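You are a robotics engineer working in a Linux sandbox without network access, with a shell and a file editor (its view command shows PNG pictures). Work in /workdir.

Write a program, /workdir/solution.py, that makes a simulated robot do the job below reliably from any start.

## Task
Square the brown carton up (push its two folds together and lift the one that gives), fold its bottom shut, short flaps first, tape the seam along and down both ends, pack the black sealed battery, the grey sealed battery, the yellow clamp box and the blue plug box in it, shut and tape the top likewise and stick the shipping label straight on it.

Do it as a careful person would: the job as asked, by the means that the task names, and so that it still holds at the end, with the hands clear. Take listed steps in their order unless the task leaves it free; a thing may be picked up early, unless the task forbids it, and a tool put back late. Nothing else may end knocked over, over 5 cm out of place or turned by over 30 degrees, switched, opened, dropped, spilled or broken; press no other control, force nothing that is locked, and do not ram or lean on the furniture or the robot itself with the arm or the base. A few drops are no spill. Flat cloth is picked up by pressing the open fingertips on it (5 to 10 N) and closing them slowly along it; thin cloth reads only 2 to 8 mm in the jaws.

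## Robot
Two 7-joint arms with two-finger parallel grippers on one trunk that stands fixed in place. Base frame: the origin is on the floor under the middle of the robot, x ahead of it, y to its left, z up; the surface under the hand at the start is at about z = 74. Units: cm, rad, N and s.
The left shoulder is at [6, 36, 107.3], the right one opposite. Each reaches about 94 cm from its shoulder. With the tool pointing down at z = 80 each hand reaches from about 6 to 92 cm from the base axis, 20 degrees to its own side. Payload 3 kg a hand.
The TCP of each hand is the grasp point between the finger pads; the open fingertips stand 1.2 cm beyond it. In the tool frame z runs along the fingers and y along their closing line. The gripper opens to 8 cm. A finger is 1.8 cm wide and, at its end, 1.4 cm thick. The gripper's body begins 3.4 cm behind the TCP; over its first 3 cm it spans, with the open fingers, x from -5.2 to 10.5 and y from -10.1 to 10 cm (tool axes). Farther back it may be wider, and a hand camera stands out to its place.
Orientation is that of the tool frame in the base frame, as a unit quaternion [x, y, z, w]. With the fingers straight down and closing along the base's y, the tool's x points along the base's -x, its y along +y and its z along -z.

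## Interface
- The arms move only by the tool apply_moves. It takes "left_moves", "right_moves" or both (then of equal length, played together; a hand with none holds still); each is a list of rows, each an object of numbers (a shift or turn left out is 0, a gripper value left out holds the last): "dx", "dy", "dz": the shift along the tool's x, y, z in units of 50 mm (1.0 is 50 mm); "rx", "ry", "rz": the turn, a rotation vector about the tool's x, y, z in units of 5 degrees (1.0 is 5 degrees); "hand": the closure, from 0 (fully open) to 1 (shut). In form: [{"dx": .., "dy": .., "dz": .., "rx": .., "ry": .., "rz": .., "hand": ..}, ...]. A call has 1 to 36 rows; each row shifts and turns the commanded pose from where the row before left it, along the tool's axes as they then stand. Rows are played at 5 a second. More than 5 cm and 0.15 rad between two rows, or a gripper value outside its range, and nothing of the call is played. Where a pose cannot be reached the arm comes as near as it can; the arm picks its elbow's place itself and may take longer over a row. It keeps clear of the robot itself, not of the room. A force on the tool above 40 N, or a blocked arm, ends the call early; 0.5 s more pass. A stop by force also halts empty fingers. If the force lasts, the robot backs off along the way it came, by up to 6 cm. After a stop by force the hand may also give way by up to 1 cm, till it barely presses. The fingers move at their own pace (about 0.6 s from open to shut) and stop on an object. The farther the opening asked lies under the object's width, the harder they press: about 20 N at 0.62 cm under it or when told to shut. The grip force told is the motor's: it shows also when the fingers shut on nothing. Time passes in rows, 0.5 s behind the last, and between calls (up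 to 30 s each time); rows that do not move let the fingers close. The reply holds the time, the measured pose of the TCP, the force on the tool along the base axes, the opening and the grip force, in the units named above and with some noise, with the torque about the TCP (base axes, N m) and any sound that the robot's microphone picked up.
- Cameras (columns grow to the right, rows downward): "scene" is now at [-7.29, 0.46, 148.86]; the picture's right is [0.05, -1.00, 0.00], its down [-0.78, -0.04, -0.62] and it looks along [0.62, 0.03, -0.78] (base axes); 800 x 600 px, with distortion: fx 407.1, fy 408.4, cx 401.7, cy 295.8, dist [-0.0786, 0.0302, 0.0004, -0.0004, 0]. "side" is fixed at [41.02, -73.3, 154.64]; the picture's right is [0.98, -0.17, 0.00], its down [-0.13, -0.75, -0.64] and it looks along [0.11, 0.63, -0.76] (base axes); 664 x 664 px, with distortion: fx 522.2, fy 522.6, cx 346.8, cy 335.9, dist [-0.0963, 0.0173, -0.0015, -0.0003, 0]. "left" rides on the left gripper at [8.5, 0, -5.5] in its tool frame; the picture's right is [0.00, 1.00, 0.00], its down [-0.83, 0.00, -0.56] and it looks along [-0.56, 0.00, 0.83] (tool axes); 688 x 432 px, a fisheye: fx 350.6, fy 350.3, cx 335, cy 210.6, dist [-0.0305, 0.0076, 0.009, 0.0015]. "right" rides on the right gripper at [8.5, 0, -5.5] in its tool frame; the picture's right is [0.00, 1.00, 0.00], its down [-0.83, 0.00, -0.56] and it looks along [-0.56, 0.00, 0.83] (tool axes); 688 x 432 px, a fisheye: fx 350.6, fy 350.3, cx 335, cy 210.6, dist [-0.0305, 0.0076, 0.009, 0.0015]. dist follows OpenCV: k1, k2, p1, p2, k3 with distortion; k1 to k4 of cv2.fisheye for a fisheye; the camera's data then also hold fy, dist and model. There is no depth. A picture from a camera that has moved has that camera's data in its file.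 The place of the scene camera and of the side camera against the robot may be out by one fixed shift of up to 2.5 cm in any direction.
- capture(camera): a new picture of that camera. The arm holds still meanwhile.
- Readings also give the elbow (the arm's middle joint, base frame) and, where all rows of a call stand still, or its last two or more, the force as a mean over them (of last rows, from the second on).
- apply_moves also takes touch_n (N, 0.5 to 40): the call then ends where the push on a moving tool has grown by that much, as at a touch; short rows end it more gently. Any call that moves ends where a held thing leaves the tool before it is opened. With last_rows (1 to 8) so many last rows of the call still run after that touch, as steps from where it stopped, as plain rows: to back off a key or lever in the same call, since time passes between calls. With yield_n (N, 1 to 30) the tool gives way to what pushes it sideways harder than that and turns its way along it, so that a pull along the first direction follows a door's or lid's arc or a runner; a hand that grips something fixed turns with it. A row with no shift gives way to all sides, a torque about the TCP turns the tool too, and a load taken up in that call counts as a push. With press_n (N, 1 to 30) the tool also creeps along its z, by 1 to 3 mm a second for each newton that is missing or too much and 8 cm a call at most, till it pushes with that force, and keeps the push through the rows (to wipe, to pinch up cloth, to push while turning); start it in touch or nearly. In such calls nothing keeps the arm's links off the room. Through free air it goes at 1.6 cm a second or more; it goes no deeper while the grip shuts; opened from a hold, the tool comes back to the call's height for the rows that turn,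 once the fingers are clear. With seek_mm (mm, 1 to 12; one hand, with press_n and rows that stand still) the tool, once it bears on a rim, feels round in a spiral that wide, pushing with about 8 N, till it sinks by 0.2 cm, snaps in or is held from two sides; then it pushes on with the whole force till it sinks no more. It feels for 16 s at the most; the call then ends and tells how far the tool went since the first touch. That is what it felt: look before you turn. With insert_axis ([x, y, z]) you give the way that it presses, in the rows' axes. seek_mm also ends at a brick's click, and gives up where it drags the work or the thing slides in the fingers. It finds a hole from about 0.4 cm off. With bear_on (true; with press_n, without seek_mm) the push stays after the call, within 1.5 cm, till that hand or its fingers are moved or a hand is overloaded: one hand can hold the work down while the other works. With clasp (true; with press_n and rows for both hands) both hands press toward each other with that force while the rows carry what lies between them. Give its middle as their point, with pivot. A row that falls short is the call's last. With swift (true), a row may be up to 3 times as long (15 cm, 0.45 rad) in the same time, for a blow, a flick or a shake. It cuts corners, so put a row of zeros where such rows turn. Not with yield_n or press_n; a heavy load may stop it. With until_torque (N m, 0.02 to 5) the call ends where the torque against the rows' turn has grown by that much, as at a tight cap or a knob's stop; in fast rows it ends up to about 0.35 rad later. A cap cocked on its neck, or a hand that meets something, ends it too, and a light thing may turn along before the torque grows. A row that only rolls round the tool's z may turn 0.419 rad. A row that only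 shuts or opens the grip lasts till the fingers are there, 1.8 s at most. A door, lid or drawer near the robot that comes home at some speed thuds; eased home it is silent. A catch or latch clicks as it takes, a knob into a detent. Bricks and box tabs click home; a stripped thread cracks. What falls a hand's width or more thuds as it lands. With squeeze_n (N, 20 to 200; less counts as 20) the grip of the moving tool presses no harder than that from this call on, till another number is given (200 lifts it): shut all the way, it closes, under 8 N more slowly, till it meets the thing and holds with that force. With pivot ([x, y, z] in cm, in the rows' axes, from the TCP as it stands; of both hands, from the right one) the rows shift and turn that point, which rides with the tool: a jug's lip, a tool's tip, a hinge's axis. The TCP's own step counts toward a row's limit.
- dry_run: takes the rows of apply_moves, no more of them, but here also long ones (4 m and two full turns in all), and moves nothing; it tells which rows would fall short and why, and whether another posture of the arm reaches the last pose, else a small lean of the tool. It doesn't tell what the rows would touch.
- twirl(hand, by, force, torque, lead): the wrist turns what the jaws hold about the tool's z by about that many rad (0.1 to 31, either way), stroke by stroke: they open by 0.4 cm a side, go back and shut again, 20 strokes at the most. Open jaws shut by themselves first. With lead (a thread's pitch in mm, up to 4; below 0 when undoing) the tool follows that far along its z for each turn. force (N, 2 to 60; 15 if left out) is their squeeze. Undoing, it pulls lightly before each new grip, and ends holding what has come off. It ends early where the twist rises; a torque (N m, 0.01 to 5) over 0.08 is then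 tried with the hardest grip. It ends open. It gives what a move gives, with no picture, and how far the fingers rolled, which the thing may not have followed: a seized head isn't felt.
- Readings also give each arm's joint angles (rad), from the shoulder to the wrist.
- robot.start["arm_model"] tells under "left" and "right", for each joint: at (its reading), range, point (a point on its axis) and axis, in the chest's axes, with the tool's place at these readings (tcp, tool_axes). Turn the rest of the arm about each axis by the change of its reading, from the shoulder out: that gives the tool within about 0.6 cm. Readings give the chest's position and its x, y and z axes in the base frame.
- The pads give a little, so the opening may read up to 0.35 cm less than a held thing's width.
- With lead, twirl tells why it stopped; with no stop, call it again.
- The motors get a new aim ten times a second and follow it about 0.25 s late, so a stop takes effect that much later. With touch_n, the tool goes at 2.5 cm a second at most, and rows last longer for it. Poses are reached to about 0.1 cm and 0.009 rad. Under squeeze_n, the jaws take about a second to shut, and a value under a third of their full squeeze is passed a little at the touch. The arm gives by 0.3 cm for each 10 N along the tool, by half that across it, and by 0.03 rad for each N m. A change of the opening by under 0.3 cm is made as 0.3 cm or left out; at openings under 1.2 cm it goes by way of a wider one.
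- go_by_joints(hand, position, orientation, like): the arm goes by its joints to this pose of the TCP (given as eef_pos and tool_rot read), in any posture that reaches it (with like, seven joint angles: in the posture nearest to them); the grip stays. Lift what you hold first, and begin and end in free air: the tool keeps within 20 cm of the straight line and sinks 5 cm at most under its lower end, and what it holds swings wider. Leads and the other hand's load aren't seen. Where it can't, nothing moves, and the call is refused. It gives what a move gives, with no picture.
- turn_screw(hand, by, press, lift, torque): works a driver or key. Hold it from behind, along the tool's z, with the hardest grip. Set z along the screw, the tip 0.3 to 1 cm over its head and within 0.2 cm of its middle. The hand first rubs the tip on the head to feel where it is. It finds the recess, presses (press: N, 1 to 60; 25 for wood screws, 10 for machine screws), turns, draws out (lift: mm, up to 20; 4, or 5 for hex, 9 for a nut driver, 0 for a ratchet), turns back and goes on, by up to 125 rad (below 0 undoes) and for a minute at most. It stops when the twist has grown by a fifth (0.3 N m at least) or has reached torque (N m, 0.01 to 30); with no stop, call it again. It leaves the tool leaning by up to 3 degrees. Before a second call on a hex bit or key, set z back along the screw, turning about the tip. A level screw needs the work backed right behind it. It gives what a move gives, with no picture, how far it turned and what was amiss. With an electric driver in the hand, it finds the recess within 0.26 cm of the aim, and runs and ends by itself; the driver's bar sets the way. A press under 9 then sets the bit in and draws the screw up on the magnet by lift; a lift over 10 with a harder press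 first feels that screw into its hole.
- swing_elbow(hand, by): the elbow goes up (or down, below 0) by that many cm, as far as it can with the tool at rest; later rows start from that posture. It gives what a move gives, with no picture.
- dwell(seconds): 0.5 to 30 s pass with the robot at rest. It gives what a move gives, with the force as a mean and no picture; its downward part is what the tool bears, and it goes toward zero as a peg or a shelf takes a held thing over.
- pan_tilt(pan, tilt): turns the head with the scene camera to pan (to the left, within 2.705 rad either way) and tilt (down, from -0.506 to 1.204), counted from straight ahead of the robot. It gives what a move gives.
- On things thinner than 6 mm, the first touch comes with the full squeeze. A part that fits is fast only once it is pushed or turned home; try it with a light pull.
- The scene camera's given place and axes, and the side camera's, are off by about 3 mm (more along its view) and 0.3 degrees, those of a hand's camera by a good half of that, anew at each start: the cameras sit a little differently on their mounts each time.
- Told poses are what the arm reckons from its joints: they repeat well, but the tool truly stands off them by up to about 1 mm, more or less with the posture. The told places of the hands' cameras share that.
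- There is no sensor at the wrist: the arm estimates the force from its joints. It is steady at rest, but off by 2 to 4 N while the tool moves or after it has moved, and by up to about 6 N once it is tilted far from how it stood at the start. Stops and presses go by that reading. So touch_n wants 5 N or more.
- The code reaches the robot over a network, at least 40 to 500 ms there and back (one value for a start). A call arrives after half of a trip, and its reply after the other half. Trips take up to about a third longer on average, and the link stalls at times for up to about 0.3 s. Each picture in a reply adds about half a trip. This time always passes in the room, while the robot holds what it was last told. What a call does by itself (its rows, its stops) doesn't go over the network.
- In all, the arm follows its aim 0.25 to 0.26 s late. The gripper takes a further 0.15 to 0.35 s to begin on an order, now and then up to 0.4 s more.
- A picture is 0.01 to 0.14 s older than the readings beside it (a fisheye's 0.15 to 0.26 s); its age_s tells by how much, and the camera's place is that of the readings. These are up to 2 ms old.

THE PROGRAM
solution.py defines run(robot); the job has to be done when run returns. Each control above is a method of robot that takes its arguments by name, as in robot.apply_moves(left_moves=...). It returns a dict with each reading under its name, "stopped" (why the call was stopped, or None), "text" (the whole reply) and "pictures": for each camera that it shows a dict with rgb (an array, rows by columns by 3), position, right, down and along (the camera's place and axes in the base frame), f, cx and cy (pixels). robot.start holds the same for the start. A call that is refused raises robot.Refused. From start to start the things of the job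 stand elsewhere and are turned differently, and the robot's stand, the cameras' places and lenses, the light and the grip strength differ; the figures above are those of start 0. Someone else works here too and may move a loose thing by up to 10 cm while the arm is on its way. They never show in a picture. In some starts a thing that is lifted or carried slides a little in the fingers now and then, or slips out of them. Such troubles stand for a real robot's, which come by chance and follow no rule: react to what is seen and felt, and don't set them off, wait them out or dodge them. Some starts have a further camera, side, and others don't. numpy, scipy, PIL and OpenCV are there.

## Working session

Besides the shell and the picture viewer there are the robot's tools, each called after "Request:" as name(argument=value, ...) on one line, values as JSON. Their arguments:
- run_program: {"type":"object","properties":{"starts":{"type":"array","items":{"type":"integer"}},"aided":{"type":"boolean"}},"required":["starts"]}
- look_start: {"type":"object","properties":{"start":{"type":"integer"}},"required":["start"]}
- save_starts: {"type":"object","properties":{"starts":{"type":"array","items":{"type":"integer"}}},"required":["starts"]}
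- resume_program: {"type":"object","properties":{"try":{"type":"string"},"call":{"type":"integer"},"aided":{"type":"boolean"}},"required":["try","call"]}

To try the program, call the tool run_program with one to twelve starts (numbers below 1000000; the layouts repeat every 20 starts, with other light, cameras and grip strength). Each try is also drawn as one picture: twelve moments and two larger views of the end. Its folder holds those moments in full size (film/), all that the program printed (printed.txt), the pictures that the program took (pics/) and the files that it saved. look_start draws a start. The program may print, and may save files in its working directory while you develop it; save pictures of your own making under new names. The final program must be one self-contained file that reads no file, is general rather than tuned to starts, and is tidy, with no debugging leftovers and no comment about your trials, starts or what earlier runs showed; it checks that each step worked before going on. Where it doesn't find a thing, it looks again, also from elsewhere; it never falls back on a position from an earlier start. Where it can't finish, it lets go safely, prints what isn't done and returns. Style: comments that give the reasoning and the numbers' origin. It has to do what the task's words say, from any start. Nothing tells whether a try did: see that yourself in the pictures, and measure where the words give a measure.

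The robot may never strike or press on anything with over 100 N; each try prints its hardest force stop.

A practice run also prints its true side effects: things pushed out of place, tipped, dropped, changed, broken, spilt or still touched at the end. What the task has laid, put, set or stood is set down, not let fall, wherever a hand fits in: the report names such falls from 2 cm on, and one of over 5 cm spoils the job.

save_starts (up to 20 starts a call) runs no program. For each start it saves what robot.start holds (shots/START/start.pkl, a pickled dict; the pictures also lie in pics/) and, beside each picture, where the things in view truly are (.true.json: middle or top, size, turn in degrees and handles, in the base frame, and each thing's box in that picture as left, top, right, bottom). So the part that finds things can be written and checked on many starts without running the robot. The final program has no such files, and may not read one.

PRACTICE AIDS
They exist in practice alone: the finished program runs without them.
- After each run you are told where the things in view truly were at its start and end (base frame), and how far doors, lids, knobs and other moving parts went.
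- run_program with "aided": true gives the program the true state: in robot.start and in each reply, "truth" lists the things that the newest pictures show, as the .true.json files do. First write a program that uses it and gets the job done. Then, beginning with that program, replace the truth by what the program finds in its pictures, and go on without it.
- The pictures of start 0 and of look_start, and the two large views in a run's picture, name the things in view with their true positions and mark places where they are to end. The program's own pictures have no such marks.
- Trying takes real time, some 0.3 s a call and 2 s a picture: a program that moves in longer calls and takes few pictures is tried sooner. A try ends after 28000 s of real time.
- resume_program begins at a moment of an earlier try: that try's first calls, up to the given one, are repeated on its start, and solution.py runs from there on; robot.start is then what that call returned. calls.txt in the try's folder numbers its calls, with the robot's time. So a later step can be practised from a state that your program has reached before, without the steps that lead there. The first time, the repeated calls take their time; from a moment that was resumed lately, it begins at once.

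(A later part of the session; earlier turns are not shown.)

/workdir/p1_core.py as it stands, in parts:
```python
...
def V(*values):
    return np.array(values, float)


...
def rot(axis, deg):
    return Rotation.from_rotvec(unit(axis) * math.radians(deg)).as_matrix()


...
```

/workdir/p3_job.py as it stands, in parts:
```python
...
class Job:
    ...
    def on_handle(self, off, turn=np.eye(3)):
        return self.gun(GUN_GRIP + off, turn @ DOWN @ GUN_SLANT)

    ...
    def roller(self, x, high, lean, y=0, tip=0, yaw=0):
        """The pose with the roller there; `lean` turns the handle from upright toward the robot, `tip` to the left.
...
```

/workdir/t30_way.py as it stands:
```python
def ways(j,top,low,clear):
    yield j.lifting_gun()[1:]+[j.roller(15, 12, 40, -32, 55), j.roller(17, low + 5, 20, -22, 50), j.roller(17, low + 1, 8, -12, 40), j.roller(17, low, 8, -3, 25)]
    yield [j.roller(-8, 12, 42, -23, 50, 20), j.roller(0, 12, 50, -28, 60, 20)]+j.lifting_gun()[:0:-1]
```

```bash
cd /workdir && sed -n '1,75p' p3_job.py && sed -n '/def on_handle/,/def put_in/p' p3_job.py
```

```text
# ------------------------------------------------------------------------------ room on the table
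# A solid is a box (origin, axes, low corner, high corner); what moves among them is a cloud of points.

def solid(place, low, high, lean=0):
    return place.origin, place.axes @ rot(Y, lean), V(*low), V(*high)


def cloud(*boxes):
    """Points no more than 1.5 cm apart that fill these boxes."""
    return np.concatenate([np.stack(np.meshgrid(*[np.linspace(a, b, math.ceil((b - a) / 1.5) + 1)
                                                  for a, b in zip(low, high)]), -1).reshape(-1, 3)
                           for low, high in boxes])


def clearance(points, solids):
    least = 99.0
    for origin, axes, low, high in solids:
        local = (points - origin) @ axes
        out = np.maximum(low - local, local - high)
        least = min(least, (np.linalg.norm(np.maximum(out, 0), axis=1) + np.minimum(out.max(1), 0)).min())
    return least


def corners(solids):
    return np.concatenate([origin + block(low, high).reshape(-1, 3) @ axes.T for origin, axes, low, high in solids])


def hand_cloud(pose, gap):
    """Fingers, their roots, the body, the camera with its bracket, and the wrist."""
    half = gap / 2
    return pose[0] + cloud(((-0.9, half, -2.1), (0.9, half + 1.4, 1.2)), ((-0.9, -half - 1.4, -2.1), (0.9, -half, 1.2)),
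                           ((-1, -half - 2.6, -3.4), (1, half + 2.6, -2.1)), ((-2, -10.3, -8), (2, 10.3, -3.4)),
                           ((-5.2, -1.5, -8.5), (10.7, 1.5, -5)), ((-4.4, -4.4, -18), (4.4, 4.4, -11))) @ pose[1].T


# What the carton and the hands fill while it is squared and stood up (in the flat's frame),
# and while it is folded, taped and turned over (in the standing carton's).
SQUARING_ROOM = cloud(((-25, -14, 0), (29.5, 14, 1)), ((29, -11, 4), (35, 11, 10)), ((35, -3, 5), (38, 3, 10)),
                      ((-31, -10, 2), (-25, 10, 8)))
WORKING_ROOM = cloud(((-15, -13, 0), (15, 13, 7)), ((-11, -24, 3), (11, 24, 7)), ((13, -3, 4), (17, 3, 10)),
                     ((17, -3, 10), (25.5, 3, 21)))
FLAT_CLOUD = cloud(((-12, -13.7, 0.5), (29.1, 13.7, 0.5)))
SHOULDER = V(6, 36, 107.3)          # of the left arm, which handles the goods
# How far from the shoulder it works with the fingers down: any nearer and the elbow is folded to its stop.
NEAR_REACH, EASY_REACH = 32.5, 71   # the second is 9 cm under the arm's full reach

# How far the left, the right, the far and the near flap are folded in.
UPRIGHT, SHUT = (0, 0, 0, 0), (90, 90, 90, 90)
SPRING_BACK = 32                    # of a flap that has been held bent for some seconds

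GRIP_DEPTH = 0.5                    # a shallow grip keeps the hand's body high in the narrow carton
FLOOR = 2 * BOARD                   # two layers of flaps
# The goods stand side by side across the carton. The hand is nearly as wide as the carton is long,
# so each is set down near the middle and shoved toward an end by the shut fingers, which then
# open as far as there is room. Name, end, the hand's lean, and that opening (None: no shove).
PACKING = (('yellow clamp box', 1, 8, OPEN), ('blue plug box', -1, 18, OPEN),
           ('black sealed battery', -1, 18, 0), ('grey sealed battery', 1, 0, None))
PACK_Y = -2.65                      # the hand's camera and its other side both clear the long walls

# The gun's handle, its head, and its roll as three boxes.
GUN_PARTS = (((-15.4, -3.1, 0), (-1.6, -0.6, 4.5)), ((8, -6.3, 0), (15.4, 0, 5.8)),
             *(((HUB[0] - a, HUB[1] - b, 0), (HUB[0] + a, HUB[1] + b, 5.8)) for a, b in ((5, 2.1), (3.8, 3.8), (2.1, 5))))
GUN_GRIP = V(-2.85, -1.83, 2.95)    # on the handle, with one finger against the roll
GUN_SLANT = rot(Y, -10)             # of the tool, so that it is the finger's end that bears on the roll
ROLLER = V(-17.05, -3.15, 0)        # the gun's roller in the axes of a tool without that slant
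ROLLER_RADIUS = 1.3
# The gun's lean, offset, tip and yaw (see Job.roller). Its frame stands out nearly as far as its roller,
# so on the walls it is turned a little away from them.
ON_FAR_WALL, ON_TOP, ON_NEAR_WALL = (2, 0, 0, -4), (8, 0, 0, 0), (65, 0, 0, 3)
LABEL_AT = V(0, -4.2, 0)            # on one long flap, half a centimetre from the edge


class Job:
    def on_handle(self, off, turn=np.eye(3)):
        return self.gun(GUN_GRIP + off, turn @ DOWN @ GUN_SLANT)

    def take_gun(self):
        arms = self.arms
        for _ in range(3):
            self.see_gun()
            # On the handle alone a weak grip is prised open by 4 N at the roller. So the fingers
            # slide along it until one of them bears on the roll, which they push 0.8 cm ahead.
            short = self.on_handle(-2 * X)
            arms.travel(12, 5.5, right=shifted(short, 4 * Z))
            if not arms.go(right=short, step=0.5, touch_n=12):
                arms.jaws(2.7, 'right')
                arms.go(right=self.on_handle(0.8 * X), step=0.4)
                arms.jaws(0, 'right', squeeze_n=85)
                if abs(arms.gap('right') - 2.2) < 0.5:
                    self.put_back['right'] = self.return_gun
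                    return
                arms.jaws(4, 'right')
            arms.go(right=[short, shifted(short, 10 * Z)], step=2)
        raise Trouble('the tape gun could not be picked up')

    def lifting_gun(self, slid=0.0):
        """The gun's head may lie under the label's free end, so it is swung aside before it is lifted.

        Tipping it early bends the wrist the way it has to go; close to the robot it might else bend the other way.
        """
        return [self.on_handle(V(-slid, 0, high), rot(Z, swing) @ rot(Y, 2) @ rot(X, tip))
                for high, swing, tip in ((0.7, 0, 0), (0.9, 22, 6), (10, 22, 25))]

    def return_gun(self):
        arms, (_, y, high) = self.arms, self.roller_at()
        self.gun = self.home
        over = shifted(arms.aim['right'], max(0, self.crease + 5 - high) * Z)
        way = [over, shifted(over, -(y + 24) * Y)] if y > -12 else []
        arms.go(right=way + [self.roller(0, 12, 50, -28, 60, 20)], step=3.5)
        slid = self.gun_in_hand()[1]
        arms.go(right=self.lifting_gun(slid)[-1], step=3.5)
        arms.go(right=self.lifting_gun(slid)[::-1], step=1.6, turn=6)
        arms.go(right=self.on_handle(-slid * X), step=0.3, touch_n=10)
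        arms.jaws(3.6, 'right')
        self.put_back.pop('right', None)
        arms.go(right=[self.on_handle(V(-slid - 1.2, 0, high)) for high in (0, 12)], step=2.5)

    def gun_in_hand(self):
        """By how much the gun is turned in the jaws, and how far it has slid out of them.

        The handle's top passes right under the hand's camera. It reaches 12.3 cm out of the fingers
        when it is held as it should be, and its end comes into the picture at 8.3.
        """
        view, (position, axes) = self.view('right'), self.arms.pose('right')
        xs, ys = np.arange(0, 8.3, 0.1), np.arange(-3.5, 3.5, 0.05)
        red = sample(view.colour('red')[0], view.project(position + [[axes @ GUN_SLANT.T @ (x, y, -1.45) for y in ys] for x in xs]))
        handle = xs[red.sum(1) > 15]
        if not len(handle):
            raise Trouble('the tape gun is not seen in the fingers')
        outer = red[xs > 5.7].sum(0) + 1e-6
        return bearing((7, outer @ ys / outer.sum())), 12.3 - handle[-1] if handle[-1] < 8 else 0.0

    def roller(self, x, high, lean, y=0, tip=0, yaw=0):
        """The pose with the roller there; `lean` turns the handle from upright toward the robot, `tip` to the left.

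        The gun is carried low and tipped: should it slip, it then falls flat on the side that it lay on.
        """
        turned = rot(Z, self.askew)
        axes = rot(Z, yaw) @ rot(X, -tip) @ frame(Y, V(-sin(lean), 0, cos(lean)))
        return self.box(V(x, y, high), axes @ turned.T @ GUN_SLANT, GUN_SLANT.T @ turned @ ROLLER)

    def roller_at(self):
        position, axes = self.arms.pose('right')
        return self.box.local(position + axes @ GUN_SLANT.T @ rot(Z, self.askew) @ ROLLER)

    def feel(self, start, toward, attitude, give, most):
        """Steps the roller toward the carton until it lags its aim by `give`, or has gone `most`.

        The wrist's give is a finer gauge than the force that the arm estimates. A weak grip is
        prised open before the wrist gives that much; it then presses as hard as it can.
        Returns the last aim, and whether the give was reached.
        """
        def lag():
            return (aim - self.roller_at()) @ toward

        aim, gone = start, 0.0
        free = lag()
        while gone < most and lag() - free < give:
            gone = min(most, gone + max(0.2, give + 0.1 - (lag() - free)))
            aim = start + gone * toward
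            self.arms.go(right=self.roller(aim[0], aim[2], *attitude), step=0.4)
        return aim, lag() - free >= give

    def touch(self, start, toward, attitude, give):
        aim, met = self.feel(start, toward, attitude, give, 3.5)
        if not met:
            raise Trouble('the roller did not meet the carton')
        return aim

    def start_tape(self, top):
        """Rolls the tape up the far wall and over the edge; returns where that edge is."""
        arms, low, clear = self.arms, top - 7, LONG + BOARD / 2 + ROLLER_RADIUS + 1.6
        arms.go(right=self.lifting_gun(), step=1.6, turn=6)
        arms.go(right=[self.roller(15, 12, 40, -32, 55), self.roller(17, low + 5, 20, -22, 50), self.roller(17, low + 1, 8, -12, 40),
                       self.roller(17, low, 8, -3, 25), self.roller(clear, low, *ON_FAR_WALL)], step=3)
        if self.gun_in_hand()[1]:
            raise Trouble('the tape gun has slid in the fingers')
        touching = self.touch(V(clear, 0, low), -X, ON_FAR_WALL, 0.25)
        edge = self.roller_at()[0] - ROLLER_RADIUS
        # The tape takes hold under about 3 N, at 0.1 cm of give a newton. It is then heard to unroll, every 2 cm.
        arms.listen()
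        for give, most in ((0.3, 0.9), (0.5, 1.8), (0.7, 2.7)):
            far = self.feel(touching, -X, ON_FAR_WALL, give, most)[0][0]
            arms.go(right=self.roller(far - 0.1, low + 3.4, *ON_FAR_WALL), step=0.6)
            if 'rip' in arms.listen():
                break
            arms.go(right=[self.roller(touching[0] + off, high, *ON_FAR_WALL)
                           for off, high in ((0.6, low + 3.4), (0.6, low), (0, low))], step=0.8)
        else:
            raise Trouble('the tape does not take hold')
        arms.go(right=[self.roller(far - 0.2, top - 0.5, *ON_FAR_WALL), self.roller(edge + 0.6, top + 0.9, *ON_FAR_WALL),
                       self.roller(edge + 0.2, top + 1.6, *ON_TOP), self.roller(edge - 0.6, top + 1.8, *ON_TOP)], step=0.6)
        return edge

    def run_tape(self):
        """Up the far wall, along the seam toward the robot, and down the near wall."""
        arms, box, top = self.arms, self.box, self.crease + 1.5 * BOARD

        def on_both_flaps(high):
            return box(V(-7.5, 0, top + high), frame(slant(heading(-52), 33), -heading(-52)), TIP_FORE)

        def beside_seam(high):
            return box(V(-2, 6.3, top + high), frame(slant(-Y, 38), Y), TIP_FORE)

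        arms.travel(top + 12, OPEN, left=on_both_flaps(7))
        arms.go(left=on_both_flaps(0.3), step=0.8)
        arms.bear('left', 16)
        straight, self.askew = self.gun_in_hand()[0], 0.0
        far = self.start_tape(top)
        high = self.touch(V(far - 0.6, 0, top + 1.8), -Z, ON_TOP, 0.2)[2]
        arms.go(right=self.roller(3.5, high, *ON_TOP), step=0.7)
        # A third of the seam is taped and holds; the left hand makes way.
        arms.settle('left')
        arms.go(left=[shifted(arms.aim['left'], 3 * Z), shifted(arms.aim['left'], 5 * Z + 6 * Y), beside_seam(4)], step=2)
        arms.settle('left')
        arms.go(left=beside_seam(0.3), step=1)
        arms.bear('left', 14)
        # The more the gun leans, the more the wrist gives; so the roller is aimed deeper toward the near edge.
        near = far - 2 * LONG - BOARD
        arms.go(right=[self.roller(-5, high - 0.05, 22), self.roller(near, high - 0.25, 55), self.roller(near - 1.0, high - 0.3, 60),
                       self.roller(near - 1.8, high - 1.0, *ON_NEAR_WALL), self.roller(near - 2.0, top - 1.2, *ON_NEAR_WALL)],
                step=0.7, turn=3)
        self.end_tape(near - 1.9, top, straight)
        arms.settle('left')
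        arms.go(left=[shifted(arms.aim['left'], by) for by in (5 * Z, 8 * Z + 12 * Y)], step=3)

    def end_tape(self, start, top, straight):
        """Rolls the tape down the near wall and cuts it. A weak grip lets the gun turn by up to 8 degrees
        each time the roller is pressed on, so its handle is looked at before and after."""
        arms = self.arms
        self.askew = self.gun_in_hand()[0] - straight
        arms.listen()
        # The tape sticks on only if the roller meets the wall within about 2 cm of where it left the top.
        for depth in (0.8, 0.3, 1.3):
            arms.go(right=[self.roller(start, high, *ON_NEAR_WALL) for high in (self.roller_at()[2], top - depth)], step=0.7)
            (x, _, _), firm = self.feel(V(start, 0, top - depth), X, ON_NEAR_WALL, 0.4, 1.5)
            if 'rip' in arms.listen():
                break
        reckoned = self.roller_at()
        level = 2 * top - depth - reckoned[2]               # the aim that puts the sagging roller level with the top
        self.askew = self.gun_in_hand()[0] - straight
        # A weak grip creeps under the load, so the hand then follows it up on the way down.
        x += self.roller_at()[0] - reckoned[0] + (0 if firm else 0.4)
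        arms.go(right=self.roller(x, level - 6.3, *ON_NEAR_WALL), step=0.7, turn=3)
        arms.listen()
        # The blade meets the wall at a lean of 43 degrees. Tilting on about the blade draws the tape over its teeth.
        for off, lean in ((0, 43), (0.3, 40), (0.9, 37), (1.6, 34), (2.4, 33)):
            arms.go(right=self.roller(x - off, level - 6.3, lean), step=0.7, turn=3)
            if 'snap' in arms.listen():
                break
        # Tape that is not quite through parts as the gun goes sideways, while the left hand still holds the carton.
        arms.go(right=[self.roller(x - 3.6, top - 6, 38), self.roller(x - 4.2, top - 5, 35, -5, 10, 6)], step=1)
        # So near the shoulder, the hand would tip through the line of its forearm if it weren't yawed too.
        arms.go(right=[self.roller(-16, top - 4, 35, -15, 32, 16), self.roller(-8, 12, 42, -23, 50, 20)], step=3)

    def taped(self):
        """Looks at the seam and at 4.5 cm of each end wall below it.

        The tape is glossy, so its own colour varies; but it is always redder than the card beside it, by 0.12 or more.
        """
        top, redder = self.crease + 1.5 * BOARD, []
        self.see_box(SHUT)
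        self.arms.travel(top + 12, may_stop=True,
                         **{hand: self.box(V(16 * end, 3 * end, top + 10), frame(-Z, end * X)) for hand, end in SIDE.items()})
        for hand, end in SIDE.items():
            view = self.view(hand)
            line = V(*[(end * x, 0, top) for x in range(12)], *[(end * (LONG + BOARD / 2), 0, top - z) for z in (1.5, 2.5, 3.5, 4.5)])
            on, beside = (sample(view.red, view.project(self.box.point([line + y * Y for y in ys]))).mean(0)
                          for ys in ((-1.2, -0.6, 0.6, 1.2), (-4.4, -3.8, 3.8, 4.4)))
            redder += list(on - beside)
        return min(redder) > 0.06

    def tape(self):
        """If the gun slips out on its way back, it is fetched, and the seam is taped again only if that is needed."""
        self.home, laid = None, False

        def once():
            self.park()
            if not laid:
                self.take_gun()
                self.run_tape()
                self.return_gun()
            self.see_gun(3.5)
            self.park()
            if not laid and not self.taped():
                raise Trouble('the tape does not lie along the whole seam and down both ends')

        def look_again():
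            nonlocal laid
            self.see_box()
            laid = min(self.flaps[:2]) > 80 and self.taped()
            self.find_gun()

        self.attempt(once, look_again, 5)

    # -------------------------------------------------------------------------- packing

    def put_in(self, item, end, lean, opening):
```

```bash
cd /workdir && cat p1_core.py
```

```text
"""Erects a flat carton, packs it, tapes it shut and labels it, with two arms.

Lengths are in cm, forces in N and angles in degrees unless said otherwise. A pose is a pair
(position, rotation matrix) of a hand's TCP in the base frame. The sizes of the carton, the
goods, the tape gun and the label are those of the things themselves; where they stand is taken
from pictures alone.
"""
import contextlib
import itertools
import math
import re

import cv2
import numpy as np
from scipy import fft, ndimage
from scipy.spatial.transform import Rotation

X, Y, Z = np.eye(3)
HANDS = ('left', 'right')
SIDE = {'left': 1, 'right': -1}
TABLE = 74.0                        # height of the table's top
OPEN = 8.0                          # widest opening of the jaws


class Trouble(Exception):
    """A step did not come out as it should."""


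# ------------------------------------------------------------------------------ geometry

def V(*values):
    return np.array(values, float)


def sin(deg):
    return math.sin(math.radians(deg))


def cos(deg):
    return math.cos(math.radians(deg))


def unit(v):
    return np.asarray(v, float) / np.linalg.norm(v)


def wrap(deg, period=360.0):
    return (deg + period / 2) % period - period / 2


def heading(deg):
    return V(cos(deg), sin(deg), 0)


def bearing(v):
    return math.degrees(math.atan2(v[1], v[0]))


def rot(axis, deg):
    return Rotation.from_rotvec(unit(axis) * math.radians(deg)).as_matrix()


def angle_between(a, b):
    return math.degrees(Rotation.from_matrix(a.T @ b).magnitude())


def frame(z, x):
    """The axes whose z is `z` and whose x lies as near to `x` as it can."""
    z = unit(z)
    x = unit(x - z * (x @ z))
    return np.column_stack([x, np.cross(z, x), z])


def slant(toward, deg):
    """The direction that leaves the straight way down by `deg` toward a level direction."""
    return toward * sin(deg) - Z * cos(deg)


DOWN = frame(-Z, -X)
# The middle of the fingertips' end and its two corners, in the tool's axes.
TIP, TIP_FORE, TIP_AFT = V(0, 0, 1.2), V(0.9, 0, 1.2), V(-0.9, 0, 1.2)


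def put(point, axes, part):
    """The pose that brings `part` of the hand to `point`."""
    return point - axes @ part, axes


def shifted(pose, by):
    return pose[0] + by, pose[1]


def backed(pose, by):
    return shifted(pose, -by * pose[1][:, 2])


def rolled(hand, deg):
    """Fingers down, and the camera turned outward from the robot's side by `deg`.

    The last joint allows about -90 to 190.
    """
    return frame(-Z, heading(180 - SIDE[hand] * deg))


def swing_and_roll(hand, axes):
    """Splits an orientation into its slant (a rotation vector) and its outward roll."""
    about = np.cross(-Z, axes[:, 2])
    swing = about / (np.linalg.norm(about) + 1e-9) * math.acos(np.clip(-axes[2, 2], -1, 1))
    x = Rotation.from_rotvec(-swing).apply(axes[:, 0].copy())
    return swing, 60 + wrap(SIDE[hand] * (180 - bearing(x)) - 60)


def way_over(hand, start, goal, height):
    """Up to that height over the table, across and down; the wrist rolls the way it can."""
    up, over = (V(p[0], p[1], max(p[2], TABLE + height)) for p in (start[0], goal[0]))
    (swing, roll), (swing_to, roll_to) = (swing_and_roll(hand, pose[1]) for pose in (start, goal))
    halfway = Rotation.from_rotvec((swing + swing_to) / 2).as_matrix() @ rolled(hand, (roll + roll_to) / 2)
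    return [(up, start[1]), ((up + over) / 2, halfway), (over, goal[1]), goal]


class Place:
    """A frame that stands on the table; calling it turns a pose in that frame into a base pose.

    With side -1 its points are mirrored in y, as those of a thing that lies on its other side;
    side 0 marks one that stands on edge.
    """

    def __init__(self, x, y, yaw, side=1):
        self.x, self.y, self.yaw, self.side = x, y, yaw, side
        self.origin, self.axes = V(x, y, TABLE), rot(Z, yaw) * (1, side, 1)

    def __call__(self, point, axes, part=V(0, 0, 0)):
        return put(self.point(point), rot(Z, self.yaw) @ axes, part)

    def point(self, local):
        return self.origin + np.asarray(local, float) @ self.axes.T

    def local(self, point):
        return (np.asarray(point, float) - self.origin) @ self.axes

    def apart(self, other):
        return math.hypot(self.x - other.x, self.y - other.y)

    def __repr__(self):
        return '(%.1f, %.1f, %.1f deg)' % (self.x, self.y, self.yaw)


# ------------------------------------------------------------------------------ moving

class Arms:
    """Turns poses into the relative rows of apply_moves, and keeps the newest readings."""

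    def __init__(self, robot):
        self.robot = robot
        self.now = dict(robot.start)
        self.aim = {hand: self.pose(hand) for hand in HANDS}
        self.heard = ''

    def pose(self, hand):
        return (V(*self.now[hand + '_eef_pos']),
                Rotation.from_quat(self.now[hand + '_tool_rot']).as_matrix())

    def force(self, hand):
        return V(*self.now[hand + '_force'])

    def torque(self, hand):
        return V(*self.now[hand + '_wrist_torque'])

    def gap(self, hand):
        return self.now[hand + '_finger_gap']

    def take(self, reply):
        self.now.update(reply)
        self.heard += ' ' + str(reply.get('heard') or '')
        return reply

    def listen(self):
        """What the microphone has picked up since this was last asked."""
        heard, self.heard = self.heard, ''
        return heard

    def settle(self, *hands):
        """After a stop or a press the robot goes on from where the hand is, not from its aim.

        A turn of under 1.5 degrees is only the wrist's give, and the robot's own aim has none.
        """
        for hand in hands:
            (position, axes), aimed = self.pose(hand), self.aim[hand][1]
            self.aim[hand] = position, aimed if angle_between(axes, aimed) < 1.5 else axes

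    @staticmethod
    def rows(start, path):
        (p, axes), rows = start, []
        for q, turned, gap in path:
            shift = axes.T @ (q - p) / 5.0
            turn = np.degrees(Rotation.from_matrix(axes.T @ turned).as_rotvec()) / 5.0
            row = dict(zip(('dx', 'dy', 'dz', 'rx', 'ry', 'rz'), map(float, [*shift, *turn])))
            if gap is not None:
                row['hand'] = float(np.clip(1 - gap / OPEN, 0, 1))
            rows.append(row)
            p, axes = q, turned
        return rows

    def paths(self, ways, step, turn, gap):
        """Cuts the ways into rows of at most `step` cm and `turn` degrees, the hands in time."""
        last = {hand: self.aim[hand] for hand in ways}
        paths = {hand: [] for hand in ways}
        for k in range(max(map(len, ways.values()))):
            goals = {hand: way[min(k, len(way) - 1)] for hand, way in ways.items()}
            count = max(max(1, math.ceil(np.linalg.norm(goal[0] - last[hand][0]) / step),
                            math.ceil(angle_between(goal[1], last[hand][1]) / turn))
                        for hand, goal in goals.items())
            for hand, goal in goals.items():
                p, axes = last[hand]
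                about = Rotation.from_matrix(axes.T @ goal[1]).as_rotvec()
                for part in np.arange(1, count + 1) / count:
                    paths[hand].append((p + (goal[0] - p) * part,
                                        axes @ Rotation.from_rotvec(about * part).as_matrix(),
                                        goal[2] if len(goal) > 2 else gap))
                last[hand] = goal[:2]
        return paths

    def go(self, left=None, right=None, step=4.5, turn=8.0, gap=None, may_stop=False, **options):
        """Moves one hand or both through poses (each may carry an opening as a third entry).

        Returns whether it stopped early, if that is allowed or asked for with touch_n.
        """
        ways = {hand: way if isinstance(way, list) else [way]
                for hand, way in zip(HANDS, (left, right)) if way is not None}
        paths, feeling = self.paths(ways, step, turn, gap), 'touch_n' in options
        done, jolts = 0, 0 if may_stop or feeling or step > 2 else 2
        while done < max(map(len, paths.values())):
            parts = {hand: path[done:done + 36] for hand, path in paths.items()}
            moves = {hand + '_moves': self.rows(self.aim[hand], part) for hand, part in parts.items()}
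            reply = self.take(self.robot.apply_moves(**moves, **options))
            stopped = reply.get('stopped') or ''
            short = ''.join(str(value) for key, value in reply.items() if 'out of reach' in key)
            # A call that feels its way also ends at a row that falls short.
            row = re.search(r'row (\d+)', stopped or short * feeling)
            played = int(row[1]) if row else 36
            self.aim.update({hand: part[:played][-1][:2] for hand, part in parts.items()})
            on_track = all(map(self.near_aim, ways))
            if stopped or short or 'press_n' in options:
                self.settle(*ways)
            if 'limit' in stopped and on_track and jolts:
                # A force that didn't last long enough to make the robot back off was only a jolt.
                done, jolts = done + played - 1, jolts - 1
            elif stopped or short and not on_track:
                if may_stop or stopped and feeling:
                    return True
                raise Trouble(stopped or 'a pose is out of reach')
            else:
                done += played
        return False

    def near_aim(self, hand):
        """The robot keeps a wide margin round itself; a fingertip's width less serves as well."""
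        (position, axes), aim = self.pose(hand), self.aim[hand]
        return np.linalg.norm(position - aim[0]) < 1.4 and angle_between(axes, aim[1]) < 5

    def one(self, hand, way, **options):
        return self.go(**{hand: way}, **options)

    def travel(self, height, gap=None, may_stop=False, **goals):
        self.go(**{hand: way_over(hand, self.aim[hand], goal, height) for hand, goal in goals.items()},
                gap=gap, may_stop=may_stop)
        self.settle(*goals)

    def unwind(self, hand, pose):
        """Takes the pose with the elbow up: long moves leave the joints wound toward their stops."""
        like = V(0, -0.6, 0, 2.55, 0, 1.2, -0.8)
        if np.abs(V(*self.now[hand + '_joint angles']) - like).max() > 0.25:
            self.take(self.robot.go_by_joints(hand=hand, position=pose[0].tolist(), like=like.tolist(),
                                              orientation=Rotation.from_matrix(pose[1]).as_quat().tolist()))
            self.aim[hand] = pose
            self.settle(hand)

    def reaches(self, hand, way):
        rows = self.rows(self.aim[hand], [(*pose, None) for pose in way])
        return not any('fall short' in key for key in self.robot.dry_run(**{hand + '_moves': rows}))

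    def jaws(self, gap, *hands, **options):
        self.take(self.robot.apply_moves(**{hand + '_moves': [dict(hand=float(1 - gap / OPEN))]
                                            for hand in hands}, **options))

    def bear(self, hand, newtons, rows=5):
        """Presses along the fingers and keeps the push while the other hand works."""
        self.one(hand, [self.aim[hand]] * rows, press_n=newtons, bear_on=True)

    def wait(self, seconds):
        self.take(self.robot.dwell(seconds=seconds))
```

```bash
cd /workdir && python3 t30.py; sed -n '/def tools/,/def goods/p' p3_job.py; sed -n '/def gun_goal/,/def on_handle/p' p3_job.py
```

```text
0 4 (49.5, -49.8, 31.7 deg) (72.4, -38.5, -4.2 deg) F  0.2@1.5 B  2.1@3.8 L 13.4@4.0 low18.7 | F  3.7@2.8 B  1.3@0.0 L 21.8@2.9 low8.8
      F  0.2@1.5 B  2.1@3.8 L 10.5@4.0 low18.7 | F  2.9@2.8 B  7.1@0.0 L 21.1@2.9 low8.8
1 4 (39.1, -34.9, 33.9 deg) (63.1, -34.3, -2.3 deg) F  2.0@1.4 B  2.1@3.8 L  4.8@4.9 low18.7 | F  5.9@1.6 B  1.3@0.0 L 23.5@1.4 low8.8
      F  1.9@1.4 B  2.1@3.8 L  0.8@4.9 low18.7 | F  5.5@2.6 B  7.1@0.0 L 23.4@1.5 low8.8
2 4 (44.7, -33.0, 34.0 deg) (67.0, -28.3, 3.6 deg) F  0.2@1.5 B  2.1@3.8 L  8.3@4.9 low18.7 | F  3.3@2.8 B  1.3@0.0 L 21.5@2.9 low8.8
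      F  0.1@2.2 B  2.1@3.8 L  4.4@4.8 low18.7 | F  3.4@2.8 B  7.1@0.0 L 21.7@2.9 low8.8
3 4 (39.9, -41.6, 36.0 deg) (61.8, -36.9, 3.6 deg) F  0.9@1.2 B  2.1@3.8 L  8.6@4.5 low18.7 | F  3.2@2.8 B  1.3@0.0 L 23.0@1.5 low8.8
      F  0.9@1.2 B  2.1@3.8 L  3.8@4.2 low18.7 | F  2.8@2.8 B  7.1@0.0 L 22.5@1.5 low8.8
4 4 (43.7, -41.8, 33.7 deg) (65.5, -29.6, -0.1 deg) F  0.2@1.5 B  2.1@3.8 L 10.1@4.0 low18.7 | F  2.8@1.6 B  1.3@0.0 L 20.6@2.9 low8.8
      F  0.2@1.5 B  2.1@3.8 L  6.0@4.0 low18.7 | F  2.4@2.8 B  7.1@0.0 L 20.0@2.9 low8.8
5 4 (49.7, -30.9, 35.5 deg) (70.8, -25.2, 0.2 deg) F  0.2@1.5 B  2.1@3.8 L 13.5@4.9 low18.7 | F  2.7@2.8 B  1.3@0.0 L 21.9@2.9 low8.8
      F -0.8@2.5 B  2.1@3.8 L  9.2@4.0 low18.7 | F  2.9@2.8 B  7.1@0.0 L 22.1@2.9 low8.8
6 4 (49.0, -41.0, 34.9 deg) (70.4, -35.5, 0.1 deg) F  0.5@1.2 B  2.1@3.8 L 13.4@4.9 low18.7 | F  2.9@2.8 B  1.3@0.0 L 22.1@2.9 low8.8
      F  0.5@1.2 B  2.1@3.8 L  9.2@4.0 low18.7 | F  2.4@2.8 B  7.1@0.0 L 21.6@2.9 low8.8
7 4 (39.6, -45.6, 33.0 deg) (61.5, -37.6, -4.8 deg) F  0.3@1.4 B  2.1@3.8 L  4.0@4.0 low18.7 | F  2.7@1.6 B  1.3@0.0 L 18.1@1.4 low8.8
      F  0.2@1.4 B  2.1@3.8 L -0.6@4.0 low18.7 | F  2.2@1.6 B  7.1@0.0 L 18.0@1.2 low8.8
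8 4 (58.1, -42.0, 12.5 deg) (77.1, -23.1, -1.7 deg) F  0.9@1.8 B  2.1@3.8 L 20.1@1.6 low18.7 | F  3.7@2.2 B  1.3@0.0 L 22.1@2.9 low8.8
      F  0.2@2.6 B  2.1@3.8 L 16.9@4.0 low18.7 | F  3.1@2.2 B  7.1@0.0 L 21.6@2.9 low8.8
9 4 (39.4, -33.7, 32.7 deg) (62.1, -23.6, -0.5 deg) F  0.2@1.5 B  2.1@3.8 L  5.1@4.9 low18.7 | F  1.5@1.5 B  1.3@0.0 L 23.0@1.4 low8.8
      F -0.8@2.5 B  2.1@3.8 L  1.0@4.9 low18.7 | F  1.4@1.5 B  7.1@0.0 L 23.0@1.5 low8.8
10 4 (54.6, -52.8, 32.2 deg) (77.0, -45.0, 1.2 deg) F  0.9@1.2 B  2.1@3.8 L 17.5@1.5 low18.7 | F  3.4@2.8 B  1.3@0.0 L 21.7@2.9 low8.8
      F  0.4@1.2 B  2.1@3.8 L 13.9@4.0 low18.7 | F  3.1@2.8 B  7.1@0.0 L 21.6@2.9 low8.8
11 4 (39.6, -35.8, 35.1 deg) (62.4, -25.9, 14.6 deg) F  0.2@1.5 B  2.1@3.8 L  7.8@4.9 low18.7 | F  1.1@1.5 B  1.3@0.0 L 24.1@1.5 low8.8
      F -0.8@2.5 B  2.1@3.8 L  3.1@4.9 low18.7 | F  0.7@1.4 B  7.1@0.0 L 23.6@1.5 low8.8
12 4 (39.7, -44.1, 36.4 deg) (62.9, -37.7, -2.8 deg) F  0.5@1.2 B  2.1@3.8 L  3.5@4.9 low18.7 | F  5.0@1.8 B  1.3@0.0 L 19.6@1.5 low8.8
      F  0.4@1.2 B  2.1@3.8 L -0.7@4.9 low18.7 | F  4.8@1.8 B  7.1@0.0 L 19.7@1.5 low8.8
13 4 (39.6, -40.9, 35.4 deg) (61.0, -35.1, -0.1 deg) F  0.3@1.1 B  2.1@3.8 L  4.8@4.9 low18.7 | F  2.6@1.8 B  1.3@0.0 L 20.4@1.5 low8.8
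      F  0.3@1.2 B  2.1@3.8 L  0.3@4.9 low18.7 | F  2.3@1.8 B  7.1@0.0 L 20.3@1.5 low8.8
14 4 (41.9, -37.4, 44.3 deg) (62.7, -27.7, -0.7 deg) F  0.1@1.6 B  2.1@3.8 L  6.1@4.4 low18.7 | F  1.4@1.5 B  1.3@0.0 L 20.2@1.5 low8.8
      F  0.1@2.2 B  2.1@3.8 L  1.7@4.1 low18.7 | F  1.3@1.5 B  7.1@0.0 L 20.3@1.5 low8.8
15 4 (45.1, -46.3, 32.4 deg) (67.6, -39.7, -3.1 deg) F  0.3@1.2 B  2.1@3.8 L 11.3@4.0 low18.7 | F  3.7@2.8 B  1.3@0.0 L 22.2@1.6 low8.8
      F  0.2@1.4 B  2.1@3.8 L  7.8@4.0 low18.7 | F  3.6@2.8 B  7.1@0.0 L 22.6@1.6 low8.8
16 4 (49.0, -35.5, 35.4 deg) (71.0, -21.8, -0.0 deg) F  0.2@1.5 B  2.1@3.8 L 13.6@4.0 low18.7 | F  3.5@2.8 B  1.3@0.0 L 25.1@2.9 low8.8
      F -1.2@2.6 B  2.1@3.8 L  9.8@4.0 low18.7 | F  3.2@2.8 B  7.1@0.0 L 25.2@2.9 low8.8
17 4 (54.4, -35.6, 35.9 deg) (75.7, -30.1, -0.2 deg) F  0.2@1.5 B  2.1@3.8 L 17.6@4.9 low18.7 | F  3.0@2.8 B  1.3@0.0 L 21.8@2.9 low8.8
      F  0.2@1.5 B  2.1@3.8 L 13.3@4.0 low18.7 | F  3.1@2.8 B  7.1@0.0 L 21.9@2.9 low8.8
18 4 (53.9, -46.0, 35.3 deg) (75.1, -40.5, -0.3 deg) F  1.3@1.2 B  2.1@3.8 L 17.2@4.9 low18.7 | F  2.7@2.8 B  1.3@0.0 L 22.1@2.9 low8.8
      F  1.3@1.2 B  2.1@3.8 L 13.3@4.0 low18.7 | F  2.8@2.8 B  7.1@0.0 L 22.2@2.9 low8.8
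19 4 (45.1, -33.6, 30.5 deg) (67.1, -30.8, -3.5 deg) F  0.2@1.5 B  2.1@3.8 L  4.7@4.9 low18.7 | F  3.1@2.8 B  1.3@0.0 L 17.3@2.9 low8.8
      F  0.2@1.5 B  2.1@3.8 L  0.6@4.9 low18.7 | F  2.8@2.8 B  7.1@0.0 L 17.0@2.9 low8.8
    def tools(self, gun=True):
        """The label's feeder and the tape gun, as solids."""
        return [solid(self.label, (-5.7, -5.9, 0), (8.3, 5.9, LABEL_HIGH))] + [solid(self.gun, *part) for part in GUN_PARTS if gun]

    def fixtures(self, gun=True):
        """The things that have to stay where they are."""
        return self.tools(gun) + [solid(self.leaflet, (0, -21, 0), (12, 21, 31), lean=30.6)]

    def goods(self, but=None):
    def gun_goal(self):
        """Just short of the gun's own place; or, if it has to be turned over first, where there is room for that."""
        if self.gun.side < 0:
            return Place(self.home.x - 3, self.box.y - 34, -47, -1)
        return Place(*self.home.point(-2 * X)[:2], self.home.yaw + 6)

    def gun_route(self, others):
        """The cheapest way to the gun's goal, on a grid of its roll's place (2 cm) and its yaw (10 degrees).

        A step costs more the nearer the gun comes to other things, to the table's edge or to the end of the arms' reach.
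        """
        goal, taken = self.gun_goal(), np.zeros(PLAN.shape[:2], bool)
        for thing in others:
            taken |= footprint(corners([thing]))
        room = (ndimage.distance_transform_edt(~taken) - ndimage.distance_transform_edt(taken)) / 2
        hubs = PLAN[::4, ::4]
        far = np.minimum(*(np.linalg.norm(hubs - SHOULDER[:2] * (1, side), axis=2) for side in (1, -1)))
        cost = np.dstack([1 + 50 * ~on_table(self.edges, 6)[::4, ::4] + np.maximum(0, far - EASY_REACH)] * 36)
        points = (cloud(*[(low, (*high[:2], 0)) for low, high in GUN_PARTS]) - HUB)[:, :2]
        for k in range(36):
            shape = np.zeros((81, 81), np.uint8)
            shape[tuple(40 + np.round(2 * points @ Place(0, 0, 10 * k, goal.side).axes[:2, :2].T).astype(int).T)] = 1
            cost[..., k] += 3 * np.maximum(0, 3 - cv2.erode(room, shape)[::4, ::4])**2

        def state(place):
            return V(*(place.point(HUB)[:2] - hubs[0, 0]) / 2, place.yaw / 10)

        def cell(numbers):
            return tuple(np.round(numbers).astype(int) % cost.shape)

        steps = np.concatenate([np.eye(3, dtype=int), -np.eye(3, dtype=int)])
        left = np.full(cost.shape, np.inf)
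        left[cell(state(goal))] = 0
        for _ in range(120):
            left = np.minimum(left, cost + np.min([np.roll(left, step, (0, 1, 2)) for step in steps], axis=0))
        way = [np.round(state(self.gun))]
        while 0 < left[cell(way[-1])] < np.inf:
            way.append(min(way[-1] + steps, key=lambda numbers: left[cell(numbers)]))
        end = way[-1] + wrap(state(goal) - way[-1], 1)
        way = ndimage.uniform_filter1d([state(self.gun)] * 3 + way + [end] * 3, 5, axis=0, mode='nearest')
        return [Place(*(hubs[0, 0] + 2 * V(x, y) - Place(0, 0, 10 * k, goal.side).point(HUB)[:2]), 10 * k, goal.side)
                for x, y, k in way]

    def plan_slide(self):
        """The hand that can follow the gun's way the farthest, its poses, and whether it grips.

        A grip on the handle steers best. Where there is no room for that, the open fingertips press on the roll.
        """
        others = self.fixtures(gun=False) + self.goods() + [solid(self.box, (-12.5, -9, 0), (12.5, 9, self.crease + 4))]
        holds = [(True, GUN_GRIP - back * X, spin, lean) for back in (2, 6, 10) for spin in (0, 180) for lean in (0, 25, -25)]
        holds += [(False, HUB + 1.2 * Z, spin, lean) for spin in range(0, 360, 15) for lean in (0, 20, -20)]
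        route, ways = self.gun_route(others), []
        for hand, (grips, spot, spin, lean) in itertools.product(HANDS, holds):
            def wrist(pose):
                """How far the arm has to reach, and how far its last joint has to roll (it can from -119 to 209)."""
                arm = backed(pose, 24)[0] - SHOULDER * (1, SIDE[hand], 1)
                return np.linalg.norm(arm), swing_and_roll(hand, pose[1])[1] + SIDE[hand] * bearing(arm)

            def can(pose):
                reach, roll = wrist(pose)
                return 25 < reach < EASY_REACH + 7 and -80 < roll < 185 and clearance(hand_cloud(pose, 7), others) > 0.5

            poses = list(itertools.takewhile(can, (place(spot, rot(Z, spin) @ rot(Y, lean) @ DOWN) for place in route)))
            if len(poses) > 4:
                strain = abs(lean) / 8 + abs(np.mean([wrist(pose)[1] for pose in poses]) - 50) / 50
                ways.append((len(poses) + 100 * grips - strain, hand, poses, grips))
        for _, hand, poses, grips in sorted(ways, key=lambda way: -way[0]):
            if self.arms.reaches(hand, way_over(hand, self.arms.aim[hand], poses[0], self.crease + 12)):
                return hand, poses, grips
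        raise Trouble('the tape gun lies where no hand gets at it')

    def slide_gun(self):
        arms, (hand, poses, grips) = self.arms, self.plan_slide()
        arms.travel(self.crease + 12, 7, **{hand: shifted(poses[0], 4.5 * Z)})
        touched = arms.one(hand, shifted(poses[0], 0 * Z if grips else -1.2 * Z), step=0.4, touch_n=10)
        raised = arms.aim[hand][0] - poses[0][0]                        # it may lean on something
        if grips:
            arms.jaws(0, hand, squeeze_n=85)
            if arms.gap(hand) > 1.5:
                arms.one(hand, [shifted(pose, raised) for pose in poses], step=2, may_stop=True)
            arms.jaws(6, hand)
        elif touched:
            # The arm's give makes 13 N of these 0.4 cm.
            arms.one(hand, [shifted(pose, raised - 0.4 * Z) for pose in poses], step=2, turn=3, may_stop=True)
        arms.one(hand, shifted(arms.aim[hand], 5 * Z), step=1.5)

    def turn_gun_over(self):
        """Tilts a gun that lies on its wrong side about the line from its roll's rim to its roller's, and lets it sink over.

        The hand starts out leaning the other way, so that it is level when the gun has turned by 125 degrees.
        """
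        arms, edge = self.arms, 8.33 * heading(43)
        hinge, (position, axes) = self.gun.point(edge), self.gun(GUN_GRIP - 7 * X, frame(slant(X, 50), Z))
        turns = {deg: rot(np.cross(Z, self.gun.axes @ edge), deg) for deg in range(0, 126, 5)}
        way = [(hinge + turn @ (position - hinge) + 5.8 * max(0, -cos(deg)) * Z, turn @ axes) for deg, turn in turns.items()]
        arms.travel(self.crease + 12, 6, right=shifted(way[0], 5 * Z))
        if arms.go(right=way[0], step=0.5, touch_n=12):
            raise Trouble('the fingers missed the tape gun')
        arms.jaws(0, 'right', squeeze_n=85)
        arms.go(right=way, step=1.6, turn=6, may_stop=True)
        arms.jaws(OPEN, 'right')
        arms.go(right=backed(arms.aim['right'], 8), step=1, may_stop=True)

    def lay_gun_down(self):
        """Takes a gun that stands on edge by its roll, carries it to its own place and tips it toward its plate.

        At 50 degrees it is well past its balance, and the hand's body is still 2 cm over the table.
        """
        arms, gun, high = self.arms, self.gun, 8.6
        x, y, _ = (self.home or gun).point(HUB * (0, 1, 0))
        others = self.fixtures(gun=False) + [solid(self.box, (-12.5, -9, 0), (12.5, 9, self.crease))]
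        # The gun's head may stand 15 cm high, so the camera goes on the handle's side if it can.
        for end, nearer, turn in itertools.product((-X, X), (3, 9), (0, 40, -40, 80, -80)):
            def tipped(deg, lift):
                return there((high * cos(deg) + 2.9 * sin(deg) + lift) * Z, rot(X, deg) @ frame(-Z, end))

            there = Place(x - nearer, y, gun.yaw + turn)
            grip = gun(high * Z, frame(-Z, end))
            way = [shifted(grip, 9 * Z), tipped(0, 9), tipped(0, 1), tipped(25, 1), tipped(50, 1), tipped(50, 0.2)]
            over = way_over('right', arms.aim['right'], backed(grip, 5), self.crease + 12)
            needed = np.concatenate([hand_cloud(way[-1], OPEN), there.point(cloud(((-20, -8, 0), (20, 6, 0))))])
            if clearance(needed, others) > 0.5 and arms.reaches('right', over + [grip] + way + [backed(way[-1], 8)]):
                break
        else:
            raise Trouble('the tape gun stands where the hand does not get at it')
        arms.go(right=over, gap=OPEN)
        if not arms.go(right=grip, step=0.5, touch_n=10):
            arms.jaws(0, 'right', squeeze_n=60)
            if arms.gap('right') > 4:
                arms.go(right=way, step=2.5, turn=6, may_stop=True)
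        arms.jaws(OPEN, 'right')
        arms.go(right=backed(arms.aim['right'], 8), step=1)

    def see_gun(self, slack=12):
        """Looks at the gun from close by. One that has fallen is first brought back to within `slack` of its place."""
        def astray():
            goal, most = (self.home, slack) if self.gun.side > 0 else (self.gun_goal(), 5)
            return self.gun.apart(goal) > most or abs(wrap(self.gun.yaw - goal.yaw)) > 20

        for _ in range(16):
            before = self.gun
            if not before.side or self.home and astray():
                (self.slide_gun if before.side else self.lay_gun_down)()
                self.find_gun()
                continue
            # Tilted toward the roll, the camera has the handle and the hub in one picture.
            self.arms.travel(self.crease + 12, OPEN, right=look_pose(before.point((-14, -2, 30)), before.point((-4, -1, 3)),
                                                                     -before.axes[:, 0]))
            self.gun, fit = see_gun_at(self.view('right'), before)
            if fit < 0.5:
                self.find_gun()
            elif self.gun.apart(before) < 3 and before.side < 0:
                self.turn_gun_over()
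                self.find_gun()
            elif self.gun.apart(before) < 3:
                self.home = self.home or self.gun
                if not astray():
                    return
        raise Trouble('the tape gun could not be brought back to its place')

    def on_handle(self, off, turn=np.eye(3)):
```

```bash
cd /workdir && grep -n "LABEL_HIGH" p2_vision.py | head -3; cat > t30_way.py <<'E'
def ways(j,top,low,clear):
    L=[j.on_handle(V(0, 0, high), rot(Z, swing) @ rot(Y, 2) @ rot(X, tip)) for high, swing, tip in ((0.9, 22, 6), (11.5, 22, 25))]
    yield L+[j.roller(13, 15, 40, -31, 55), j.roller(16, max(low + 5,13.5), 20, -20, 50), j.roller(17, low + 2, 8, -11, 40), j.roller(17, low, 8, -3, 25)]
    yield [j.roller(-8, 13, 42, -23, 50, 20), j.roller(0, 13, 50, -28, 60, 20)]+L[::-1]
E
python3 t30.py | cut -c1-170 | sed 's/([^)]*)//g'
```

```text
373:LABEL_HIGH = 7.5
377:FEEDER = block((-3.0, -5.9, 0), (8.3, 5.9, LABEL_HIGH))
492:        return overlap(views, 'black', place.point(FEEDER)) - 2 * overlap(views, 'black', place.point(LABEL + LABEL_HIGH * Z))
0 4   F  2.2@1.2 B  1.4@3.5 L 13.9@4.0 low20.2 | F  3.7@2.8 B  1.8@0.0 L 21.8@2.9 low9.0
      F  2.2@1.2 B  1.6@3.6 L 10.8@4.0 low20.2 | F  3.0@2.8 B  7.9@0.0 L 21.1@2.9 low9.0
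1 4   F  3.8@1.2 B  1.4@3.5 L  4.9@4.9 low20.2 | F  6.1@2.8 B  1.8@0.0 L 23.9@1.4 low9.0
      F  3.6@1.2 B  1.6@3.6 L  0.8@4.9 low20.2 | F  5.5@2.8 B  7.9@0.0 L 23.9@1.5 low9.0
2 4   F  2.2@1.2 B  1.4@3.5 L  8.4@4.9 low20.2 | F  3.3@2.8 B  1.8@0.0 L 21.6@2.9 low9.0
      F  2.2@1.2 B  1.6@3.6 L  4.4@4.9 low20.2 | F  3.5@2.8 B  7.9@0.0 L 21.7@2.9 low9.0
3 4   F  2.7@1.1 B  1.4@3.5 L  8.7@4.9 low20.2 | F  3.2@2.8 B  1.8@0.0 L 23.5@1.5 low9.0
      F  2.6@1.1 B  1.6@3.6 L  4.0@4.9 low20.2 | F  2.8@2.8 B  7.9@0.0 L 23.0@1.5 low9.0
4 4   F  2.2@1.2 B  1.4@3.5 L 10.6@4.5 low20.2 | F  3.1@2.8 B  1.8@0.0 L 20.6@2.9 low9.0
      F  2.1@1.1 B  1.6@3.6 L  6.5@4.2 low20.2 | F  2.5@2.8 B  7.9@0.0 L 20.0@2.9 low9.0
5 4   F  2.2@1.2 B  1.4@3.5 L 13.6@4.9 low20.2 | F  2.7@2.8 B  1.8@0.0 L 21.9@2.9 low9.0
      F  2.2@1.2 B  1.6@3.6 L  9.5@4.9 low20.2 | F  2.9@2.8 B  7.9@0.0 L 22.1@2.9 low9.0
6 4   F  2.3@1.2 B  1.4@3.5 L 13.4@4.9 low20.2 | F  2.9@2.8 B  1.8@0.0 L 22.2@2.9 low9.0
      F  2.2@1.1 B  1.6@3.6 L  9.5@4.9 low20.2 | F  2.4@2.8 B  7.9@0.0 L 21.6@2.9 low9.0
7 4   F  2.2@1.2 B  1.4@3.5 L  4.6@4.1 low20.2 | F  3.2@2.8 B  1.8@0.0 L 18.6@1.4 low9.0
      F  2.0@1.1 B  1.6@3.6 L  0.0@4.2 low20.2 | F  2.5@2.8 B  7.9@0.0 L 18.5@1.2 low9.0
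8 4   F  3.0@1.6 B  1.4@3.5 L 21.6@4.9 low20.2 | F  3.7@2.4 B  1.8@0.0 L 22.1@2.9 low9.0
      F  3.1@1.6 B  1.6@3.6 L 17.4@4.0 low20.2 | F  3.1@2.4 B  7.9@0.0 L 21.7@2.9 low9.0
9 4   F  2.2@1.2 B  1.4@3.5 L  5.2@4.9 low20.2 | F  2.2@1.5 B  1.8@0.0 L 23.5@1.4 low9.0
      F  2.1@1.1 B  1.6@3.6 L  1.1@4.9 low20.2 | F  2.1@1.5 B  7.9@0.0 L 23.5@1.5 low9.0
10 4   F  2.5@1.2 B  1.4@3.5 L 17.8@4.9 low20.2 | F  3.4@2.8 B  1.8@0.0 L 21.7@2.9 low9.0
      F  2.3@1.2 B  1.6@3.6 L 14.4@4.0 low20.2 | F  3.1@2.8 B  7.9@0.0 L 21.6@2.9 low9.0
11 4   F  2.2@1.2 B  1.4@3.5 L  7.8@4.9 low20.2 | F  1.9@1.5 B  1.8@0.0 L 24.5@1.5 low9.0
      F  2.2@1.2 B  1.6@3.6 L  3.2@4.9 low20.2 | F  1.7@1.4 B  7.9@0.0 L 24.1@1.5 low9.0
12 4   F  2.4@1.2 B  1.4@3.5 L  3.6@4.9 low20.2 | F  5.1@2.8 B  1.8@0.0 L 20.1@1.5 low9.0
      F  2.2@1.2 B  1.6@3.6 L -0.6@4.9 low20.2 | F  4.9@2.8 B  7.9@0.0 L 20.2@1.5 low9.0
13 4   F  2.0@1.1 B  1.4@3.5 L  4.9@4.9 low20.2 | F  2.9@2.8 B  1.8@0.0 L 20.9@1.5 low9.0
      F  2.0@1.1 B  1.6@3.6 L  0.3@4.9 low20.2 | F  2.7@2.8 B  7.9@0.0 L 20.8@1.5 low9.0
14 4   F  2.2@1.2 B  1.4@3.5 L  6.2@4.9 low20.2 | F  2.1@1.5 B  1.8@0.0 L 20.7@1.5 low9.0
      F  2.2@1.2 B  1.6@3.6 L  1.9@4.9 low20.2 | F  2.1@1.5 B  7.9@0.0 L 20.8@1.5 low9.0
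15 4   F  2.2@1.2 B  1.4@3.5 L 11.8@4.5 low20.2 | F  3.7@2.8 B  1.8@0.0 L 22.3@2.9 low9.0
      F  2.2@1.2 B  1.6@3.6 L  8.2@4.1 low20.2 | F  3.6@2.8 B  7.9@0.0 L 22.8@2.9 low9.0
16 4   F  2.2@1.2 B  1.4@3.5 L 13.9@4.9 low20.2 | F  3.5@2.8 B  1.8@0.0 L 25.2@2.9 low9.0
      F  2.2@1.2 B  1.6@3.6 L 10.1@4.1 low20.2 | F  3.3@2.8 B  7.9@0.0 L 25.2@2.9 low9.0
17 4   F  2.2@1.2 B  1.4@3.5 L 17.7@4.9 low20.2 | F  3.0@2.8 B  1.8@0.0 L 21.9@2.9 low9.0
      F  2.2@1.2 B  1.6@3.6 L 13.8@4.5 low20.2 | F  3.1@2.8 B  7.9@0.0 L 22.0@2.9 low9.0
18 4   F  2.7@0.2 B  1.4@3.5 L 17.3@4.9 low20.2 | F  2.7@2.8 B  1.8@0.0 L 22.2@2.9 low9.0
      F  2.8@0.2 B  1.6@3.6 L 13.8@4.2 low20.2 | F  2.8@2.8 B  7.9@0.0 L 22.3@2.9 low9.0
19 4   F  2.2@1.2 B  1.4@3.5 L  4.7@4.9 low20.2 | F  3.1@2.8 B  1.8@0.0 L 17.3@2.9 low9.0
      F  2.2@1.2 B  1.6@3.6 L  0.6@4.9 low20.2 | F  2.8@2.8 B  7.9@0.0 L 17.0@2.9 low9.0
```

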